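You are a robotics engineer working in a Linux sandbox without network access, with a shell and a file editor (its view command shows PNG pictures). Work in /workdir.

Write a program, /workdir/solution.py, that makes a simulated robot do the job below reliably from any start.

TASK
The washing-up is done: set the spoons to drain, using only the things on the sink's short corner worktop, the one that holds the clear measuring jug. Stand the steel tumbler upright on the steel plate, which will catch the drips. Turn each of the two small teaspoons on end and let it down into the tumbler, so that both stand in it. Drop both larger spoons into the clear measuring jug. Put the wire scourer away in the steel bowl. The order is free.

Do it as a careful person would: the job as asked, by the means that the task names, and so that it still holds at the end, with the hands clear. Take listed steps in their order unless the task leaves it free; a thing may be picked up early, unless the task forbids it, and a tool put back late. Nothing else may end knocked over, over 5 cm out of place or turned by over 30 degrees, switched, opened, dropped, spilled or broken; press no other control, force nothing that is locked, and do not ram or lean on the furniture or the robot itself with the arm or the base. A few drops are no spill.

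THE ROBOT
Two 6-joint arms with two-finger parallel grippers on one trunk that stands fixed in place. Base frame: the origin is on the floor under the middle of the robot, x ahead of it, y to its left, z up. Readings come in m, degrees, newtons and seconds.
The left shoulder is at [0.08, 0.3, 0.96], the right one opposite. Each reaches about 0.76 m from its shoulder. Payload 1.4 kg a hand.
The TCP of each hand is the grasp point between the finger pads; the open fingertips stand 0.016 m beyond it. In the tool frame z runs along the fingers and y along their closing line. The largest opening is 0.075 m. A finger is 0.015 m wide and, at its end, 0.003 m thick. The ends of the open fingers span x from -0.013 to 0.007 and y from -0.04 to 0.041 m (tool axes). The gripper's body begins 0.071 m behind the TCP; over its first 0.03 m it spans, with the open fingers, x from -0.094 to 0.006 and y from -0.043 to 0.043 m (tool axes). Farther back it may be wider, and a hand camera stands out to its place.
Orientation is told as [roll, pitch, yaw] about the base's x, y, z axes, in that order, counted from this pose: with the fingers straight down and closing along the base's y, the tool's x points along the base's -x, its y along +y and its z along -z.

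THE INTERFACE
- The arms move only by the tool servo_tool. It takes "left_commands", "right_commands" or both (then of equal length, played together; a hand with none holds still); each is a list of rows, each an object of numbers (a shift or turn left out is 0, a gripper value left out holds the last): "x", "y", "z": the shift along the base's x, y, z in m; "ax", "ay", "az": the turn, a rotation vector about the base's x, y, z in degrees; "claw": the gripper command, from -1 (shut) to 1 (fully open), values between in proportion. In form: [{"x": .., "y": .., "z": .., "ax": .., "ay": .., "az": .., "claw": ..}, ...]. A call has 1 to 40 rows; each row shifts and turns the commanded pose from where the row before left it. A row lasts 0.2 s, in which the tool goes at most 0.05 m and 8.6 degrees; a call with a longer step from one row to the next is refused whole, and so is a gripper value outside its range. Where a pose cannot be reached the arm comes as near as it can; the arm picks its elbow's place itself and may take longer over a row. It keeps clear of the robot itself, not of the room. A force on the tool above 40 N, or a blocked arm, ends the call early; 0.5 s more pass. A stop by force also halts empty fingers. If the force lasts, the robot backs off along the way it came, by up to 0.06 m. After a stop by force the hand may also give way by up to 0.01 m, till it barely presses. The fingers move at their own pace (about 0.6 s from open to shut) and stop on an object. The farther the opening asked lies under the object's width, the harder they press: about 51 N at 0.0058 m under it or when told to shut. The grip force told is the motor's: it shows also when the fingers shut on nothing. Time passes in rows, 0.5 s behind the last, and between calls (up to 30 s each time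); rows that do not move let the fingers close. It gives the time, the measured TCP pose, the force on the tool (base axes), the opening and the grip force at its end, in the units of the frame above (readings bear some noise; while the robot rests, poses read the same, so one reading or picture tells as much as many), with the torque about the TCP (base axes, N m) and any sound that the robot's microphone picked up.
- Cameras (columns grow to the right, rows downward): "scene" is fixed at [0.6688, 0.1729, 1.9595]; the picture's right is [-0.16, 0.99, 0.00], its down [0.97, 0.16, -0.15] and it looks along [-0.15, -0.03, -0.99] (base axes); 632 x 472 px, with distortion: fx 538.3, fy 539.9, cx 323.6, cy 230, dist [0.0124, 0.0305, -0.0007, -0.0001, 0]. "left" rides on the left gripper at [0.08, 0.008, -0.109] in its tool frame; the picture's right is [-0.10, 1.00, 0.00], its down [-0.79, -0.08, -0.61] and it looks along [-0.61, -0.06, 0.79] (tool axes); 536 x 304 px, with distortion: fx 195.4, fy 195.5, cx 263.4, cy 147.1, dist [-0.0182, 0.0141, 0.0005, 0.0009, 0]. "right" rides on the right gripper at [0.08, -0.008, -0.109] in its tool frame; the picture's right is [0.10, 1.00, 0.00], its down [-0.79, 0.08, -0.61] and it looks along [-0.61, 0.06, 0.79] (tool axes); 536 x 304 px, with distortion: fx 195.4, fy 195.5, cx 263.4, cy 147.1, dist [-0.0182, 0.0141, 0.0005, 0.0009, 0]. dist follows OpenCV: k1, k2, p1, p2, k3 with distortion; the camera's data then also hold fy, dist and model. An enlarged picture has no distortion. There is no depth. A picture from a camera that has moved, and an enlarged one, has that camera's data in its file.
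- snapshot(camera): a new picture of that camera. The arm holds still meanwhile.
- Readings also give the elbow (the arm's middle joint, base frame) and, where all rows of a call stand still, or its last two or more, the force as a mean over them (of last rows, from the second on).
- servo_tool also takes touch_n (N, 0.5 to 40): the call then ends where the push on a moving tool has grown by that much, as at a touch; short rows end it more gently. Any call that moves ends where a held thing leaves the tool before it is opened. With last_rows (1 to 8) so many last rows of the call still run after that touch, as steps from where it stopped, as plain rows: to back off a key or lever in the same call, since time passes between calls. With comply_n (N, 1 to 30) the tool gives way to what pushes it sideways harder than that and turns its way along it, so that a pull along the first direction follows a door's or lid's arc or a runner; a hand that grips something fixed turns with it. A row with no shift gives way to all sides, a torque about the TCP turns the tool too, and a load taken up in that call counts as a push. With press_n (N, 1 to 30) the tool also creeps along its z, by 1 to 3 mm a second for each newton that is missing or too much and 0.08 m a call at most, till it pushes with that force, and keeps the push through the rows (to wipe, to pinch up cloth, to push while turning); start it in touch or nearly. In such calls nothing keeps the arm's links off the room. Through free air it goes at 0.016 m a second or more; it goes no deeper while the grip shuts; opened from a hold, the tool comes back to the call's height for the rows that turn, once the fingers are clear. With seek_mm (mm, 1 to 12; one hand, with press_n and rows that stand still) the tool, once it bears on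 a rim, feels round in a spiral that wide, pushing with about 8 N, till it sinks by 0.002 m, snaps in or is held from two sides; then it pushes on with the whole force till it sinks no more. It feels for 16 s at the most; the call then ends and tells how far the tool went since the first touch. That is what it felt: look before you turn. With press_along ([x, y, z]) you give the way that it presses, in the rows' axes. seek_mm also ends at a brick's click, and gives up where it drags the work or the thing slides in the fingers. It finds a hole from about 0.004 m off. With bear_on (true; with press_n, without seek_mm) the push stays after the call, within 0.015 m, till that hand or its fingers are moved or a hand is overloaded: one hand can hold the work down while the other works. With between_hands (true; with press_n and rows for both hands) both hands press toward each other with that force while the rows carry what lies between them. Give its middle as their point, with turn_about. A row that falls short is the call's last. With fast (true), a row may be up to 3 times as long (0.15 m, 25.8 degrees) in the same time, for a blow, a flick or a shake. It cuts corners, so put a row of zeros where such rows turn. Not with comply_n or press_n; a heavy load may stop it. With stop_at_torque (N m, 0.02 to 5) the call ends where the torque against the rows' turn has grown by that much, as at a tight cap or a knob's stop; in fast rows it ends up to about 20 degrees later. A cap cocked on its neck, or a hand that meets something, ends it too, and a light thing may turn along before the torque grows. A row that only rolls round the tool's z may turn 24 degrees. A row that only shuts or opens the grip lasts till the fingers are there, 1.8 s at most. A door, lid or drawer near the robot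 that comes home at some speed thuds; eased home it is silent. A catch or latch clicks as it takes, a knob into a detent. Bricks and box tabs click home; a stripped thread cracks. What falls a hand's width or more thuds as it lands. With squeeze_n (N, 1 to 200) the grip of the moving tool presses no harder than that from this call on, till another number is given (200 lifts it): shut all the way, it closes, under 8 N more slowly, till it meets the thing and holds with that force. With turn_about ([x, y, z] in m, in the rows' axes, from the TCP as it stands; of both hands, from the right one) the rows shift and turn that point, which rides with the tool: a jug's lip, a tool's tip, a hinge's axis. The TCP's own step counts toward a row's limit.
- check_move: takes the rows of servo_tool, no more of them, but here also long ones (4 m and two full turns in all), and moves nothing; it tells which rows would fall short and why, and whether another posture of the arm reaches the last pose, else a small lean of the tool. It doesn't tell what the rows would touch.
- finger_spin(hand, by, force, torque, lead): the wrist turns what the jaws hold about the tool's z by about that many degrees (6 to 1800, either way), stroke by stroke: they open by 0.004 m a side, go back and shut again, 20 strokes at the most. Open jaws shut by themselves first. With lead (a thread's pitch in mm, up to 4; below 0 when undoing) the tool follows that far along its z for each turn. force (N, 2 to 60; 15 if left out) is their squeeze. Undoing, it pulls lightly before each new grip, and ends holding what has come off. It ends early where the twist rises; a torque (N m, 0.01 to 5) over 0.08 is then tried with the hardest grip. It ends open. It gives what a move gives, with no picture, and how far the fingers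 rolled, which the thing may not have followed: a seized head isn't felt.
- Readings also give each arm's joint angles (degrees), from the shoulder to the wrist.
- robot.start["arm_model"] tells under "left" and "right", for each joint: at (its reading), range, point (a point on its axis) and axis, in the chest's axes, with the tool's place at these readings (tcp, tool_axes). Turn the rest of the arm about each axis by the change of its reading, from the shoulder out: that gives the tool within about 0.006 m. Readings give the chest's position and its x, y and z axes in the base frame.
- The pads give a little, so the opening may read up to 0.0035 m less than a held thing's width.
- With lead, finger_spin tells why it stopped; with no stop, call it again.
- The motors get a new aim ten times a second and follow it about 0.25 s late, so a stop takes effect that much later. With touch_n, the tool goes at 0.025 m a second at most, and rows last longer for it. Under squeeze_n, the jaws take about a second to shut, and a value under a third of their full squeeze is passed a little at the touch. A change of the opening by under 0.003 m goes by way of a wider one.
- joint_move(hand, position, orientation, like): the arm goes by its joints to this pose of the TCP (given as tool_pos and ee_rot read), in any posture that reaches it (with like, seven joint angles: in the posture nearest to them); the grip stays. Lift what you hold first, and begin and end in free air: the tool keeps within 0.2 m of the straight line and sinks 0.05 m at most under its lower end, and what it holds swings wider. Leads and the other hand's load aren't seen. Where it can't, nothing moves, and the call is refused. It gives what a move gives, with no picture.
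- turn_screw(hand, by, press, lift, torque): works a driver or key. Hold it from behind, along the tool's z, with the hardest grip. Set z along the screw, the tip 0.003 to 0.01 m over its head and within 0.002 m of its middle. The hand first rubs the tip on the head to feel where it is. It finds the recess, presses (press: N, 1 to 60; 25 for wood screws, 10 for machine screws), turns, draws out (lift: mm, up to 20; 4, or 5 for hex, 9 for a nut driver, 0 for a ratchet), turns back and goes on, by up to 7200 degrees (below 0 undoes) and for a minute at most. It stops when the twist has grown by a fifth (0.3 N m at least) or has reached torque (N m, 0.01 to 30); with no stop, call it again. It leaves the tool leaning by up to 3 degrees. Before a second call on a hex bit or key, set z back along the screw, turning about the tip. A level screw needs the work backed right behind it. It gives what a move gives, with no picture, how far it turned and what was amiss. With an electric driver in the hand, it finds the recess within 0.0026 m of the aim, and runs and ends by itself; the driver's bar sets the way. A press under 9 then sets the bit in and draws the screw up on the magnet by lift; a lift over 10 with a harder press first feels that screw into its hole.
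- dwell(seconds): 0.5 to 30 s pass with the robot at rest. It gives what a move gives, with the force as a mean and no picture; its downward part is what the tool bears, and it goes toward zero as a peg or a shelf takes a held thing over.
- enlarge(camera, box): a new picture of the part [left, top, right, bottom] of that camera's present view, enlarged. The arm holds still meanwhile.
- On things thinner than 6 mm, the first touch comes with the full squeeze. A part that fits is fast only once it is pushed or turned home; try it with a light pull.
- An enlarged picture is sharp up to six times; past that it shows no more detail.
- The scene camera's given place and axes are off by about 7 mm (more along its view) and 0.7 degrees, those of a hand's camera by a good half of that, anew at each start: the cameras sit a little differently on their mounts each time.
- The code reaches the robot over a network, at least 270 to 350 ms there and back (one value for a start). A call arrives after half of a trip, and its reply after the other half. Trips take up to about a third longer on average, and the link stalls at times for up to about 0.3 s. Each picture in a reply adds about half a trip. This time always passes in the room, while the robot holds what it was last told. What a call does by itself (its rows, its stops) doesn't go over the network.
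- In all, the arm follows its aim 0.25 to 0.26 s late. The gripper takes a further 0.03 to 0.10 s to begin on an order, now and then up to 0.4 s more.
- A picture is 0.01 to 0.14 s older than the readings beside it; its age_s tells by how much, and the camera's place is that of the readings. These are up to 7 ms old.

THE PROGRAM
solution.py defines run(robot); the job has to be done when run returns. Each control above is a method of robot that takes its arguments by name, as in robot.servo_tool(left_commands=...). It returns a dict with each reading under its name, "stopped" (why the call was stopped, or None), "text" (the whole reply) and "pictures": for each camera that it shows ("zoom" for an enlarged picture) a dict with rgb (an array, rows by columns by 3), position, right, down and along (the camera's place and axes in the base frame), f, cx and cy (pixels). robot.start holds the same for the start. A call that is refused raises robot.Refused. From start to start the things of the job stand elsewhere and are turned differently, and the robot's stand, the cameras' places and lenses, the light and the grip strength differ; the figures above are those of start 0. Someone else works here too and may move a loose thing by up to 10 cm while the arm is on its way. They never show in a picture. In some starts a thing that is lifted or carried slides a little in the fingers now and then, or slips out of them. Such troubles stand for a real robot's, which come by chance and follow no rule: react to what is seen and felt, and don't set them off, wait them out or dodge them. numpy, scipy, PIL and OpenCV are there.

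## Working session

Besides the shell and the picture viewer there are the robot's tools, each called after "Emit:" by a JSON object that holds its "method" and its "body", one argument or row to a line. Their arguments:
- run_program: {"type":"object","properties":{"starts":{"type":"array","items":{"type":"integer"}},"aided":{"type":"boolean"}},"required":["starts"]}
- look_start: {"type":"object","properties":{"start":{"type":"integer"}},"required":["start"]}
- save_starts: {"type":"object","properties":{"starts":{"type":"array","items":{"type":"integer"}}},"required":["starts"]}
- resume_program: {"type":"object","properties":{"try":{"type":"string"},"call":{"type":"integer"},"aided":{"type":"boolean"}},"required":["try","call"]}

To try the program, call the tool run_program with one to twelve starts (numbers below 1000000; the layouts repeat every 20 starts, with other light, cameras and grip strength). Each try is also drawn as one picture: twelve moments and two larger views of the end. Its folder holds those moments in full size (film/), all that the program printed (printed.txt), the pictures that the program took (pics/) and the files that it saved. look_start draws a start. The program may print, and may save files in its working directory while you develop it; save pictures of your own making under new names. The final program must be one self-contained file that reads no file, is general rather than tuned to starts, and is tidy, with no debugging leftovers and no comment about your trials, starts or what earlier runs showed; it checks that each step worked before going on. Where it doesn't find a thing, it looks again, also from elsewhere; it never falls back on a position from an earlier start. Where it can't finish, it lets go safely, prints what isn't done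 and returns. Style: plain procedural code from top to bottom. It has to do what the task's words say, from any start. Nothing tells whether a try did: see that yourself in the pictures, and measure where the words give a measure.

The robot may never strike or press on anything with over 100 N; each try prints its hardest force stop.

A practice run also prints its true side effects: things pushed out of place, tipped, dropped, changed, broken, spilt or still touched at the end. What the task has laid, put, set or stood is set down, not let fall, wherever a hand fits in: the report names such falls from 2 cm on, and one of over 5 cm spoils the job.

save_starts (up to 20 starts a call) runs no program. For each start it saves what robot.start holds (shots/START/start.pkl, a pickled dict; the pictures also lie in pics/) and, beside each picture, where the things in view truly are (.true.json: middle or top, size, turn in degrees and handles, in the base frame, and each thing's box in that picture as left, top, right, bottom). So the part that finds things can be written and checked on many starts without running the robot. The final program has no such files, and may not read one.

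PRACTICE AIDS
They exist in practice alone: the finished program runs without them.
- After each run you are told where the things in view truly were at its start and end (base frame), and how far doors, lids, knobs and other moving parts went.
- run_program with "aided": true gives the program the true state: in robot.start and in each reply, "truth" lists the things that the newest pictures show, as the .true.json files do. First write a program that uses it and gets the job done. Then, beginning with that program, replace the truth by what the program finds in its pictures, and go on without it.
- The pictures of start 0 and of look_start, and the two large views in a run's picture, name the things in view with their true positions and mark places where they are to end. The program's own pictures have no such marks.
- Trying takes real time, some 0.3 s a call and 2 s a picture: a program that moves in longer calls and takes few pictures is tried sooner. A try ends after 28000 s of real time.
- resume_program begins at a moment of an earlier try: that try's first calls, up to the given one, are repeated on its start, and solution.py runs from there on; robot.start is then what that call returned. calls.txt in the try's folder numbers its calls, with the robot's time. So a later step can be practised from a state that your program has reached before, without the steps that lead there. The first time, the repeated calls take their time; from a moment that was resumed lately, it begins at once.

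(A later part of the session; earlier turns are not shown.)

View /workdir/view/ends.png

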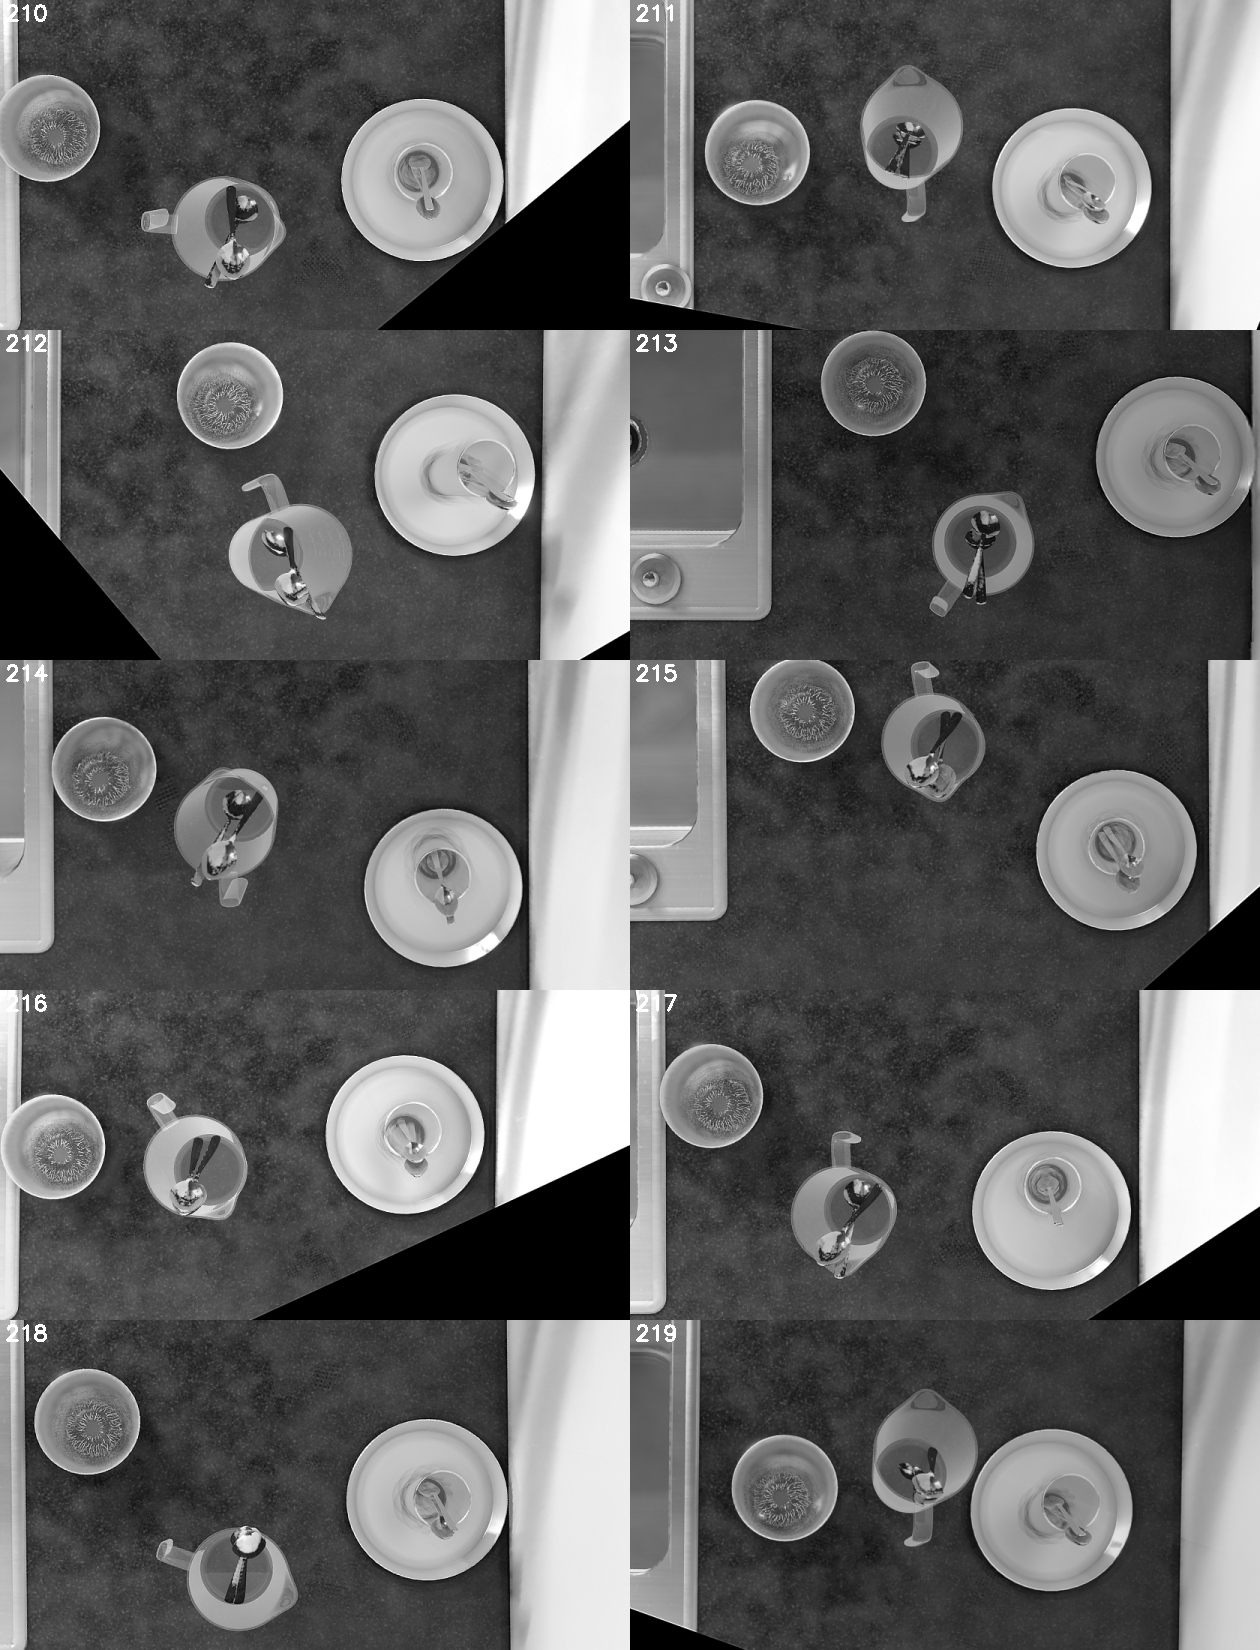

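```bash
cd /workdir; ls -la view/ends.png; cat dev/ends.py; for d in runs/044* runs/045*; do echo "== $d: $(ls $d | tr '\n' ' ')"; cat $d/printed.txt; done
```

```text
-rw-r--r-- 1 agent agent 1103543 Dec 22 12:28 view/ends.png
import sys,glob,json,re
for f in sorted(glob.glob('/workdir/src/*.py')): exec(open(f).read())
def pic(f):
    j=json.load(open(f[:-4]+'.json'));j={k:(np.array(v) if isinstance(v,list) else v) for k,v in j.items()};j['rgb']=cv2.imread(f)[...,::-1];return j
out=[]
for d in sys.argv[1:]:
    fs=sorted(glob.glob(d+'/pics/*.png'),key=lambda f:int(re.search(r'(\d+)_[a-z]+.png',f).group(1)))
    i=max(k for k,f in enumerate(fs) if f.endswith('scene.png'))
    v=join_views(pic(fs[i]),[pic(f) for f in fs[i+1:] if 'zoom' in f])
    l=np.exp(v['light'][330:770,80:920])-10;im=np.uint8(np.clip((l/255)**0.8*270,0,255))
    im=cv2.resize(im,None,fx=0.75,fy=0.75,interpolation=cv2.INTER_AREA);cv2.putText(im,d[-3:],(5,20),0,0.7,255,2);out.append(im)
out+=[out[0]*0]*(len(out)%2)
cv2.imwrite('/workdir/view/ends.png',np.vstack([np.hstack(out[k:k+2]) for k in range(0,len(out),2)]))
== runs/044_start200: calls.txt film.png printed.txt solution.py 
The job is done.
== runs/044_start201: calls.txt film.png printed.txt solution.py 
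put: the tumbler no longer shows where it was
The job is done.
== runs/044_start202: calls.txt film.png printed.txt solution.py 
The job is done.
== runs/044_start203: calls.txt film.png printed.txt solution.py 
The job is done.
== runs/044_start204: calls.txt film.png printed.txt solution.py 
put: the left arm stopped: stopped in row 15 (left hand): the held thing left the tool; the commanded pose is now the measured one
The job is done.
== runs/044_start205: calls.txt film.png printed.txt solution.py 
The job is done.
== runs/044_start206: calls.txt film.png printed.txt solution.py 
take: the scourer no longer shows where it was
take: the spoon no longer shows where it was
The job is done.
== runs/044_start207: calls.txt film.png printed.txt solution.py 
take: the spoon no longer shows where it was
The job is done.
== runs/044_start208: calls.txt film.png printed.txt solution.py 
take: the teaspoon no longer shows where it was
The job is done.
== runs/044_start209: calls.txt film.png printed.txt solution.py 
take: the teaspoon no longer shows where it was
put: the left arm stopped: stopped in row 11 (left hand): the held thing left the tool; the commanded pose is now the measured one
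The job is done.
== runs/045_start210: calls.txt film film.png pics printed.txt solution.py 
The job is done.
== runs/045_start211: calls.txt film film.png pics printed.txt solution.py 
take: the left arm stopped: stopped in row 8 (left hand): the held thing left the tool; the commanded pose is now the measured one
The job is done.
== runs/045_start212: calls.txt film film.png pics printed.txt solution.py 
The job is done.
== runs/045_start213: calls.txt film film.png pics printed.txt solution.py 
The job is done.
== runs/045_start214: calls.txt film film.png pics printed.txt solution.py 
take: the fingers did not close on the scourer as meant
The job is done.
== runs/045_start215: calls.txt film film.png pics printed.txt solution.py 
The job is done.
== runs/045_start216: calls.txt film film.png pics printed.txt solution.py 
take: the scourer no longer shows where it was
The job is done.
== runs/045_start217: calls.txt film film.png pics printed.txt solution.py 
The job is done.
== runs/045_start218: calls.txt film film.png pics printed.txt solution.py 
The job is done.
== runs/045_start219: calls.txt film film.png pics printed.txt solution.py 
take: the scourer no longer shows where it was
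The job is done.
```

```bash
cd /workdir; sed -n 1,520p solution.py
```

```text
"""Sets the spoons to drain.

The scene camera's enlarged pictures are joined into a top view of the worktop, in which the things are
found by their outlines. The hand cameras are located on that view by the worktop's speckle, and this
calibrates the arms. Grasps and releases are chosen for reach and clearance. Every round begins with a
new look, so whatever was moved or dropped meanwhile is dealt with where it then is.
"""
import contextlib
import itertools

import cv2
import numpy as np
from scipy.ndimage import map_coordinates
from scipy.optimize import least_squares
from scipy.spatial.transform import Rotation

# Lengths are in m and angles in radians. A pose is a pair (position, rotation matrix).
DEG = np.pi / 180
UP = np.array([0.0, 0.0, 1.0])
TOP = 0.82  # height of the worktop

# Round things: radius at the foot, radius at the rim, height, thickness of the floor.
SHAPES = {
    "plate": (0.088, 0.105, 0.020, 0.004),
    "bowl": (0.038, 0.067, 0.051, 0.006),
    "jug": (0.048, 0.0605, 0.145, 0.006),
    "tumbler": (0.0285, 0.0345, 0.092, 0.004),
    "scourer": (0.034, 0.034, 0.035, 0.0),
}
# Spoons: length, and half width and height along it from the handle's end, as shares of the length.
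LENGTHS = {"spoon": 0.189, "teaspoon": 0.140}
SPOON_WIDTH = ([0, 0.01, 0.03, 0.06, 0.2, 0.4, 0.62, 0.67, 0.70, 0.74, 0.79, 0.84, 0.90, 0.95, 0.98, 1],
               [0.005, 0.02, 0.032, 0.034, 0.031, 0.022, 0.0145, 0.017, 0.04, 0.075, 0.097, 0.103, 0.092, 0.065,
                0.04, 0.012])
SPOON_HEIGHT = ([0, 0.1, 0.2, 0.365, 0.5, 0.64, 0.7, 0.84, 1],
                [0.03, 0.015, 0.02, 0.05, 0.078, 0.098, 0.09, 0.065, 0.035])


# ---------------------------------------------------------------- geometry

def norm(v):
    return np.sqrt(np.einsum("...i,...i", v, v))


def unit(v):
    return v / (norm(v)[..., None] + 1e-12)


def vector(*parts):
    return np.stack(np.broadcast_arrays(*parts), -1).astype(float)


def level(angle):
    """The horizontal direction at this angle."""
    return vector(np.cos(angle), np.sin(angle), 0.0)


def bearing(v):
    return np.arctan2(v[..., 1], v[..., 0])


def combinations(*choices):
    """One array for each of the choices, holding all their combinations."""
    return np.array(list(itertools.product(*choices)), float).T


def about(axis, angle):
    """Rotations about the x, y or z axis (0, 1, 2)."""
    i, j = (axis + 1) % 3, (axis + 2) % 3
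    R = np.zeros(np.shape(angle) + (3, 3))
    R[..., axis, axis] = 1
    R[..., i, i] = R[..., j, j] = np.cos(angle)
    R[..., j, i] = np.sin(angle)
    R[..., i, j] = -np.sin(angle)
    return R


def turn(rotation_vector):
    return Rotation.from_rotvec(rotation_vector).as_matrix()


def turn_of(R):
    return Rotation.from_matrix(R).as_rotvec()


def back(R):
    return np.swapaxes(R, -1, -2)


def attitude(heading, pitch, roll=0.0):
    """The tool pointing along the heading and by pitch below the horizontal."""
    return about(2, heading) @ about(1, np.pi / 2 + pitch) @ about(2, roll)


def camera_axes(picture):
    u, _, v = np.linalg.svd(np.array([picture["right"], picture["down"], picture["along"]]).T)
    return u @ v


def posed(picture, position, axes):
    """The same picture, taken from another place."""
    return dict(picture, position=position, right=axes[:, 0], down=axes[:, 1], along=axes[:, 2])


def project(picture, points):
    """Columns and rows at which the points show."""
    rel = points - picture["position"]
    depth = np.maximum(rel @ picture["along"], 1e-3)
    x, y = np.clip(rel @ picture["right"] / depth, -3, 3), np.clip(rel @ picture["down"] / depth, -3, 3)
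    k1, k2, p1, p2, k3 = picture.get("dist", np.zeros(5))
    r2 = x * x + y * y
    gain = 1 + r2 * (k1 + r2 * (k2 + r2 * k3))
    x, y = x * gain + 2 * p1 * x * y + p2 * (r2 + 2 * x * x), y * gain + p1 * (r2 + 2 * y * y) + 2 * p2 * x * y
    return vector(picture["f"] * x + picture["cx"], picture.get("fy", picture["f"]) * y + picture["cy"])


# ---------------------------------------------------------------- the arms

SHOULDERS = {"left": np.array([0.06, 0.3, 0.96]), "right": np.array([0.06, -0.3, 0.96])}
UPPER_ARM, FOREARM, WRIST, HAND = np.array([[0, 0, 0.264], [-0.06, 0, 0.245], [0, 0, 0.0739], [0.044, 0, 0.1664]])
JOINT_RANGES = np.array([[-85, -45, 24, -80, -78, -108], [85, 112, 168, 80, 78, 108]]) * DEG
WIDEST = 0.075
# How far the true arm may differ from its readings: the joints' zeros, the wrist's sag, the tool's shift and
# turn, and the shift, turn and scale of the top view about its middle.
ERROR_SIZES = np.r_[np.array([1, 1, 1.5, 5, 1, 4, 0.6]) * DEG, [0.008] * 3, [0.007] * 3, [0.025] * 3, [0.012] * 3, 0.01]
MIDDLE = np.array([0.5, 0.2, TOP])


def links(side, q):
    """The places of the elbow, the wrist and the wrist's motor, and the tool's pose, for joint angles."""
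    swing = about(2, q[..., 0])
    upper, fore, wrist = (swing @ about(1, q[..., 1:end].sum(-1)) for end in (2, 3, 4))
    hand = wrist @ about(0, -q[..., 4]) @ about(2, q[..., 5])
    elbow = SHOULDERS[side] + swing @ [0.02, 0, 0] + upper @ UPPER_ARM
    knuckle = elbow + fore @ FOREARM
    motor = knuckle + wrist @ (WRIST - [0.068, 0, 0])
    return np.stack([elbow, knuckle, motor], -2), (knuckle + wrist @ WRIST + hand @ HAND, hand)


def solve_joints(side, pose):
    """Joint angles for a pose; out of reach they come with the elbow stretched beyond its range."""
    position, R = pose
    wrist = position - R @ HAND - SHOULDERS[side]
    swing = bearing(wrist)
    local = about(2, -swing) @ R
    pitch = np.arctan2(local[..., 0, 2], local[..., 2, 2]) % (2 * np.pi)
    out, up = norm(wrist[..., :2]) - 0.02 - WRIST[2] * np.sin(pitch), wrist[..., 2] - WRIST[2] * np.cos(pitch)
    a, b = norm(UPPER_ARM), norm(FOREARM)
    bend = np.arccos(np.clip((out ** 2 + up ** 2 - a ** 2 - b ** 2) / (2 * a * b), -1, 1))
    lean = np.arctan2(out, up) - np.arctan2(b * np.sin(bend), a + b * np.cos(bend))
    elbow = bend + np.arctan2(-FOREARM[0], FOREARM[2])
    return vector(swing, lean, elbow, pitch - lean - elbow, np.arcsin(np.clip(local[..., 1, 2], -1, 1)),
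                  np.arctan2(local[..., 1, 0], local[..., 1, 1]))


def spare_range(q):
    """The angle by which the joint nearest to its limit is short of it."""
    return np.minimum(q - JOINT_RANGES[0], JOINT_RANGES[1] - q).min(-1)


def joint_errors(errors, q):
    return errors[:6] + errors[6] * np.sin(q[..., 1:4].sum(-1, keepdims=True)) * np.eye(6)[3]


def pose_at(arm, q):
    """Where the tool is in the top view's frame when the joints read q."""
    errors = arm["errors"]
    position, R = links(arm["side"], q + joint_errors(errors, q))[1]
    tilt = turn(errors[16:19])
    position = MIDDLE + errors[13:16] + (1 + errors[19]) * (position + R @ errors[7:10] - MIDDLE) @ tilt.T
    return position, tilt @ R @ turn(errors[10:13])


def camera_at(arm, q):
    position, R = pose_at(arm, q)
    return position + (1 + arm["errors"][19]) * R @ arm["mount"][0], R @ arm["mount"][1]


def joints_for(arm, pose):
    """The inverse of pose_at."""
    errors = arm["errors"]
    tilt = turn(errors[16:19])
    R = tilt.T @ pose[1] @ turn(errors[10:13]).T
    position = MIDDLE + (pose[0] - MIDDLE - errors[13:16]) @ tilt / (1 + errors[19]) - R @ errors[7:10]
    q = solve_joints(arm["side"], (position, R))
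    return q - joint_errors(errors, q)


def tool_pose(arm):
    return pose_at(arm, arm["joints"])


def read_pose(reply, side):
    R = Rotation.from_euler("xyz", reply[side + "_ee_rot"], degrees=True).as_matrix() @ about(1, np.pi)
    return np.array(reply[side + "_tool_pos"]), R


def read_arm(arm, reply):
    """The joint angles are worked out from the tool's pose, which is told more finely."""
    arm["joints"] = solve_joints(arm["side"], read_pose(reply, arm["side"]))
    arm["opening"] = reply[arm["side"] + "_gripper_width"]


def make_arm(robot, side):
    arm = {"robot": robot, "side": side, "errors": np.zeros(len(ERROR_SIZES)), "sightings": []}
    read_arm(arm, robot.start)
    arm["aim"] = arm["joints"]
    picture, (position, R) = robot.start["pictures"][side], read_pose(robot.start, side)
    arm["mount"] = (R.T @ (picture["position"] - position), R.T @ camera_axes(picture))
    return arm


def around_shoulder(arm, heading, distance, height, pitch, roll=0.0):
    """A pose that points away from the shoulder; its angles are given in degrees."""
    position = SHOULDERS[arm["side"]] + distance * level(heading * DEG)
    return np.r_[position[:2], height], attitude(heading * DEG, pitch * DEG, roll * DEG)


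# ---------------------------------------------------------------- moving

FAST, STEADY, SLOW = 0.04, 0.024, 0.008  # the longest step of a row
# The least by which each joint trails its aim when it turns forward and backward.
LAG = np.array([[0.1, 0.55, -0.1, 0.3, 0.2, 0.25], [0, -0.55, -0.4, -0.1, -0.25, -0.15]]) * DEG


def servo(arm, rows):
    """Plays rows. A call that is refused or cut short sets the aim to where the arm is and raises RuntimeError."""
    robot, side = arm["robot"], arm["side"]
    for first in range(0, len(rows), 40):
        try:
            reply = robot.servo_tool(**{side + "_commands": rows[first:first + 40]})
            trouble = reply["stopped"] or ("a row fell short" if "out of reach" in reply["text"] else None)
        except robot.Refused as refusal:
            reply, trouble = robot.dwell(seconds=0.5), refusal
        read_arm(arm, reply)
        if trouble:
            arm["aim"] = arm["joints"]
            with contextlib.suppress(robot.Refused):
                read_arm(arm, robot.joint_move(hand=side, position=reply[side + "_tool_pos"],
                                               orientation=reply[side + "_ee_rot"], like=reply[side + "_joint angles"]))
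            raise RuntimeError(f"the {side} arm stopped: {trouble}")


def steps_of(arm, path):
    """The shifts and turns of the tool from each point of a path of joint angles to the next."""
    positions, R = links(arm["side"], path)[1]
    return np.diff(positions, axis=0), turn_of(R[1:] @ back(R[:-1]))


def follow(arm, path, step):
    """Moves the aim along a path of joint angles, starting and ending softly. A stretched arm is left to settle."""
    path = np.vstack([arm["aim"], path])
    shifts, turns = steps_of(arm, path)
    done = np.r_[0, np.cumsum(np.maximum(norm(shifts) / step, norm(turns) / min(7.5 * DEG, step / 0.2)) + 1e-6)]
    time = np.linspace(0, 1, int(1.3 * done[-1]) + 2)
    share = 0.5 * time + 0.5 * time ** 2 * (3 - 2 * time)
    shifts, turns = steps_of(arm, vector(*(np.interp(share * done[-1], done, angles) for angles in path.T)))
    arm["aim"] = path[-1]
    rows = [dict(zip(("x", "y", "z", "ax", "ay", "az"), row)) for row in np.c_[shifts, turns / DEG].tolist()]
    servo(arm, rows + [{}] * (6 if path[-1, 2] < 45 * DEG else 0))


def set_opening(arm, opening):
    servo(arm, [{"claw": float(2 * opening / WIDEST - 1)}, {}, {}])


def through(*stations, count=24):
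    """A path of joint angles with straight stretches between the stations."""
    return np.vstack([np.linspace(a, b, count) for a, b in zip(stations, stations[1:])])


def straight(start, end, count=12):
    """Poses on the straight line between two poses, or between each pair of many."""
    share = np.linspace(0, 1, count).reshape((-1,) + (1,) * start[0].ndim)
    turns = share * turn_of(end[1] @ back(start[1]))
    return (start[0] + share * (end[0] - start[0]),
            turn(turns.reshape(-1, 3)).reshape(turns.shape + (3,)) @ start[1])


def slide_to(arm, pose, step):
    """Moves the tool straight to a pose, allowing for the joints' lag behind their aim."""
    path = joints_for(arm, straight(tool_pose(arm), pose))
    if spare_range(path[-1]) < -4 * DEG:
        raise RuntimeError("a pose is out of reach")
    lag, way = arm["aim"] - arm["joints"], path[-1] - path[len(path) // 2]
    lag = np.select([way > 0.05 * DEG, way < -0.05 * DEG], [np.maximum(lag, LAG[0]), np.minimum(lag, LAG[1])], lag)
    follow(arm, path + np.clip(lag, -2.5 * DEG, 2.5 * DEG), step)


def held_up(arm):
    """How far the tool is above its aim. In free air that is no more than the joints' lag."""
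    return steps_of(arm, np.array([arm["aim"], arm["joints"]]))[0][0, 2]


def settle(arm, pose, tolerance, tries=4):
    """Corrects the aim until the tool is at the pose, within a tolerance along each of the tool's axes."""
    for _ in range(tries):
        if np.all(np.abs((pose[0] - tool_pose(arm)[0]) @ pose[1]) < tolerance):
            break
        slide_to(arm, pose, SLOW)


def lower(arm, end):
    """Lowers the load in short steps until the tool is at a pose or the load stands on something."""
    start = tool_pose(arm)
    for done, pose in enumerate(list(zip(*straight(start, end, 2 + int(norm(end[0] - start[0]) / 0.015))))[1:]):
        slide_to(arm, pose, SLOW)
        if done and held_up(arm) > 0.016 and tool_pose(arm)[0][2] > pose[0][2] + 0.006:
            follow(arm, arm["joints"], SLOW)
            break


# ---------------------------------------------------------------- top views

CELL = 0.001
CORNER = np.array([0.15, -0.25])
GRID = vector(CORNER[0] + CELL * np.arange(860)[:, None], CORNER[1] + CELL * np.arange(980), TOP)


def blur(image, sigma):
    return cv2.GaussianBlur(image.astype(np.float32), (0, 0), sigma)


def blur_where(image, mask, sigma):
    return blur(image * mask, sigma) / (blur(mask, sigma) + 1e-4)


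def shrink(mask, cells):
    return cv2.erode(mask.astype(np.uint8), np.ones((2 * cells + 1,) * 2, np.uint8)) > 0


def rectify(picture, usable=None):
    """The picture's log brightness on the worktop's plane, and where it has any."""
    light = np.log(picture["rgb"].mean(2, dtype=np.float32) + 10)
    inside = np.zeros(light.shape, np.uint8)
    inside[2:-2, 2:-2] = 1 if usable is None else usable[2:-2, 2:-2]
    where = project(picture, GRID).astype(np.float32)
    return cv2.remap(light, where, None, cv2.INTER_CUBIC), cv2.remap(inside, where, None, cv2.INTER_NEAREST) > 0


def make_view(eye, light, seen):
    """A top view: brightness, its edges and thin bright lines (both up to 1 in length), and where they are known.

    An edge points up the slope. A line is given by its normal, with the angle doubled.
    """
    smooth = blur_where(light, seen, 0.9)
    slope = np.dstack(np.gradient(smooth))
    (xx, xy), (_, yy) = np.gradient(slope[..., 0]), np.gradient(slope[..., 1])
    seen, bend = shrink(seen, 2), np.dstack([yy - xx, -2 * xy])
    return {"eye": np.array(eye), "light": light, "seen": seen,
            "edges": slope / (norm(slope)[..., None] + 0.06) * seen[..., None],
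            "lines": bend / (norm(bend)[..., None] + 0.008) * seen[..., None]}


def join_views(overview, tiles):
    """One top view from enlarged pictures, each brought to the overview's exposure."""
    base, seen = rectify(overview)
    light = base.copy()
    for tile in tiles:
        part, inside = rectify(tile)
        inside &= seen
        part += blur_where(base - blur(part, 1.0), shrink(inside, 3), 14)
        light[inside] = part[inside]
    return make_view(overview["position"], light, seen)


def flatten(view, points):
    """The cells of the view at which points above the worktop show."""
    eye = view["eye"]
    spread = (eye[2] - TOP) / np.maximum(eye[2] - points[..., 2:], 1e-3)
    return (eye[:2] + (points[..., :2] - eye[:2]) * spread - CORNER) / CELL


def raise_to(view, cells, height):
    """The points at this height that show at these cells."""
    eye = view["eye"]
    xy = eye[:2] + (CORNER + cells * CELL - eye[:2]) * (eye[2] - height) / (eye[2] - TOP)
    return vector(xy[..., 0], xy[..., 1], height)


def look_up(image, cells):
    return map_coordinates(image, np.moveaxis(cells, -1, 0), output=np.float32, order=1)


# ---------------------------------------------------------------- finding things

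LEAST_SCORES = {"plate": 0.5, "bowl": 0.5, "jug": 0.42, "scourer": 0.4, "tumbler": 0.48, "spoon": 0.38, "teaspoon": 0.38}
SPOON_BOWL = np.abs(np.arange(80) - 39.5) < 16  # the bowl's points in a spoon's outline
AROUND = level(np.linspace(0, 2 * np.pi, 96, endpoint=False))[:, :2]


def outward(loop):
    """Outward normals of an anticlockwise loop."""
    along = unit(np.roll(loop, -1, -2) - np.roll(loop, 1, -2))
    return vector(along[..., 1], -along[..., 0])


def doubled(v):
    """Directions with their angles doubled, so that opposite ones become equal."""
    return np.stack([v[..., 0] ** 2 - v[..., 1] ** 2, 2 * v[..., 0] * v[..., 1]], -1)


def agreement(field, loop, directions):
    return sum(look_up(field[..., k], loop) * directions[..., k] for k in (0, 1))


def contrast(view, loop):
    """For each point of a loop of cells, how clearly the view gets darker outward (-1 to 1)."""
    return agreement(view["edges"], loop, -outward(loop))


def ring(centre, radius, count=72):
    return centre[..., None, :] + radius * level(np.linspace(0, 2 * np.pi, count, endpoint=False))


def spoon_points(kind, share, side=0.0, face_down=False):
    """Points of a spoon in its own frame: x from its middle toward the bowl, z above the worktop."""
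    width, height = np.interp(share, *SPOON_WIDTH), np.interp(share, *SPOON_HEIGHT)
    if face_down:
        width, height = np.minimum(width, 0.88 * width + 0.004), 0.072 + 0.053 * share - height
    return LENGTHS[kind] * vector(share - 0.5, side * width, height)


def spoon_outline(spoon):
    """Points round a lying spoon, or round each of many."""
    share = np.r_[0, 0.012, np.linspace(0.03, 0.66, 22), np.linspace(0.69, 0.97, 14), 0.985, 1]
    loop = np.vstack([spoon_points(spoon["kind"], share[::-side], side, spoon["face_down"]) for side in (-1, 1)])
    return spoon["at"][..., None, :] + loop @ back(about(2, spoon["yaw"]))


def spoon_match(view, spoon):
    """How clearly each point of a spoon's outline shows, and whether it is in view.

    Off the dark worktop a spoon may be darker than what is round it.
    """
    loop = flatten(view, spoon_outline(spoon))
    match = contrast(view, loop)
    if "light_ground" in view:
        match = np.where(look_up(view["light_ground"], loop) > 0.5, 0.8 * np.abs(match), match)
    return match, look_up(view["seen"], loop)


def spoon_score(view, spoon):
    """Both the bowl and the handle have to match."""
    match, seen = spoon_match(view, spoon)
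    parts = [match[..., part].sum(-1) / np.maximum(seen[..., part].sum(-1), 16) for part in (SPOON_BOWL, ~SPOON_BOWL)]
    return (np.mean(parts, 0) + np.min(parts, 0)) / 2


def vessel_outline(view, kind, place, foot):
    """The cells round an upright vessel at (x, y, scale): its rim, and the jug's foot where that sticks out."""
    foot_radius, rim_radius, height, _ = SHAPES[kind]
    x, y, scale = place[..., 0], place[..., 1], place[..., 2, None, None]
    base, rim = (flatten(view, ring(vector(x, y, foot + z), radius * scale, 96))
                 for radius, z in ((foot_radius, 0), (rim_radius, height)))
    sticks_out = np.sum((base - rim) * AROUND, -1, keepdims=True) > 0
    return np.where(sticks_out & (kind == "jug"), base, rim)


def vessel_match(view, kind, outline):
    """How clearly each point of a vessel's outline shows. The tumbler's rim is a thin bright line."""
    if kind == "tumbler":
        return agreement(view["lines"], outline, doubled(AROUND))
    match = agreement(view["edges"], outline, -AROUND)
    return np.maximum(match, -0.5 * match)


def vessel_score(view, kind, place, foot):
    outline = vessel_outline(view, kind, place, foot)
    return vessel_match(view, kind, outline).sum(-1) / np.maximum(look_up(view["seen"], outline).sum(-1), 50)


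def lying_outline(view, place):
    """The cells round a tumbler that lies on its side at (x, y, yaw), with its rim toward the yaw."""
    foot, rim, height, _ = SHAPES["tumbler"]
    along, across = np.clip(np.sqrt(2) * AROUND, -1, 1).T[..., None]
    middle, axis = vector(place[..., :1], place[..., 1:2], TOP + (foot + rim) / 2), level(place[..., 2:])
    side = unit(np.cross(view["eye"] - middle, axis))
    facing = np.sign(np.sum((view["eye"] - middle) * axis, -1, keepdims=True))
    outward_of_axis = across * side + facing * along * np.sqrt(1 - across ** 2) * np.cross(side, axis)
    return flatten(view, middle + along * height / 2 * axis + (foot + rim + along * (rim - foot)) / 2 * outward_of_axis)


def lying_score(view, place):
    """The outline has to match, and what is inside it has to be brighter than the worktop."""
    loop = lying_outline(view, place)
    match, inner = contrast(view, loop), 0.7 * loop + 0.3 * loop.mean(-2, keepdims=True)
    bright = np.mean(look_up(view["light"], inner) > np.log(100), -1)
    return bright * np.maximum(match, -0.5 * match).sum(-1) / np.maximum(look_up(view["seen"], loop).sum(-1), 70)


def climb(score, place, steps):
    """Searches round a place in finer and finer steps; gives the best place and its score."""
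    offsets = combinations(*[np.arange(-2, 3)] * len(steps)).T * steps
    for scale in (1, 0.5, 0.25):
        places = place + offsets * scale
        values = score(places)
        place = places[np.argmax(values)]
    return place, float(values.max())


def cell_points(view, height):
    """For each cell, the point at this height that shows there."""
    return raise_to(view, (GRID[..., :2] - CORNER) / CELL, height)


def sweep(field, loop, directions):
    """The mean agreement of a field with directions along a loop round (0, 0), for the loop shifted to each cell."""
    cells = np.rint(loop).astype(int)
    reach = np.abs(cells).max()
    kernel = np.zeros((2 * reach + 1, 2 * reach + 1, 2), np.float32)
    np.add.at(kernel, tuple((cells + reach).T), directions / len(loop))
    return sum(cv2.filter2D(field[..., k], -1, kernel[..., k], borderType=cv2.BORDER_CONSTANT) for k in (0, 1))


def peaks(values, count, apart):
    """Indices of the highest values, each some cells from the others."""
    values, found = values.copy(), []
    for _ in range(count):
        i, j = np.unravel_index(np.argmax(values), values.shape)
```

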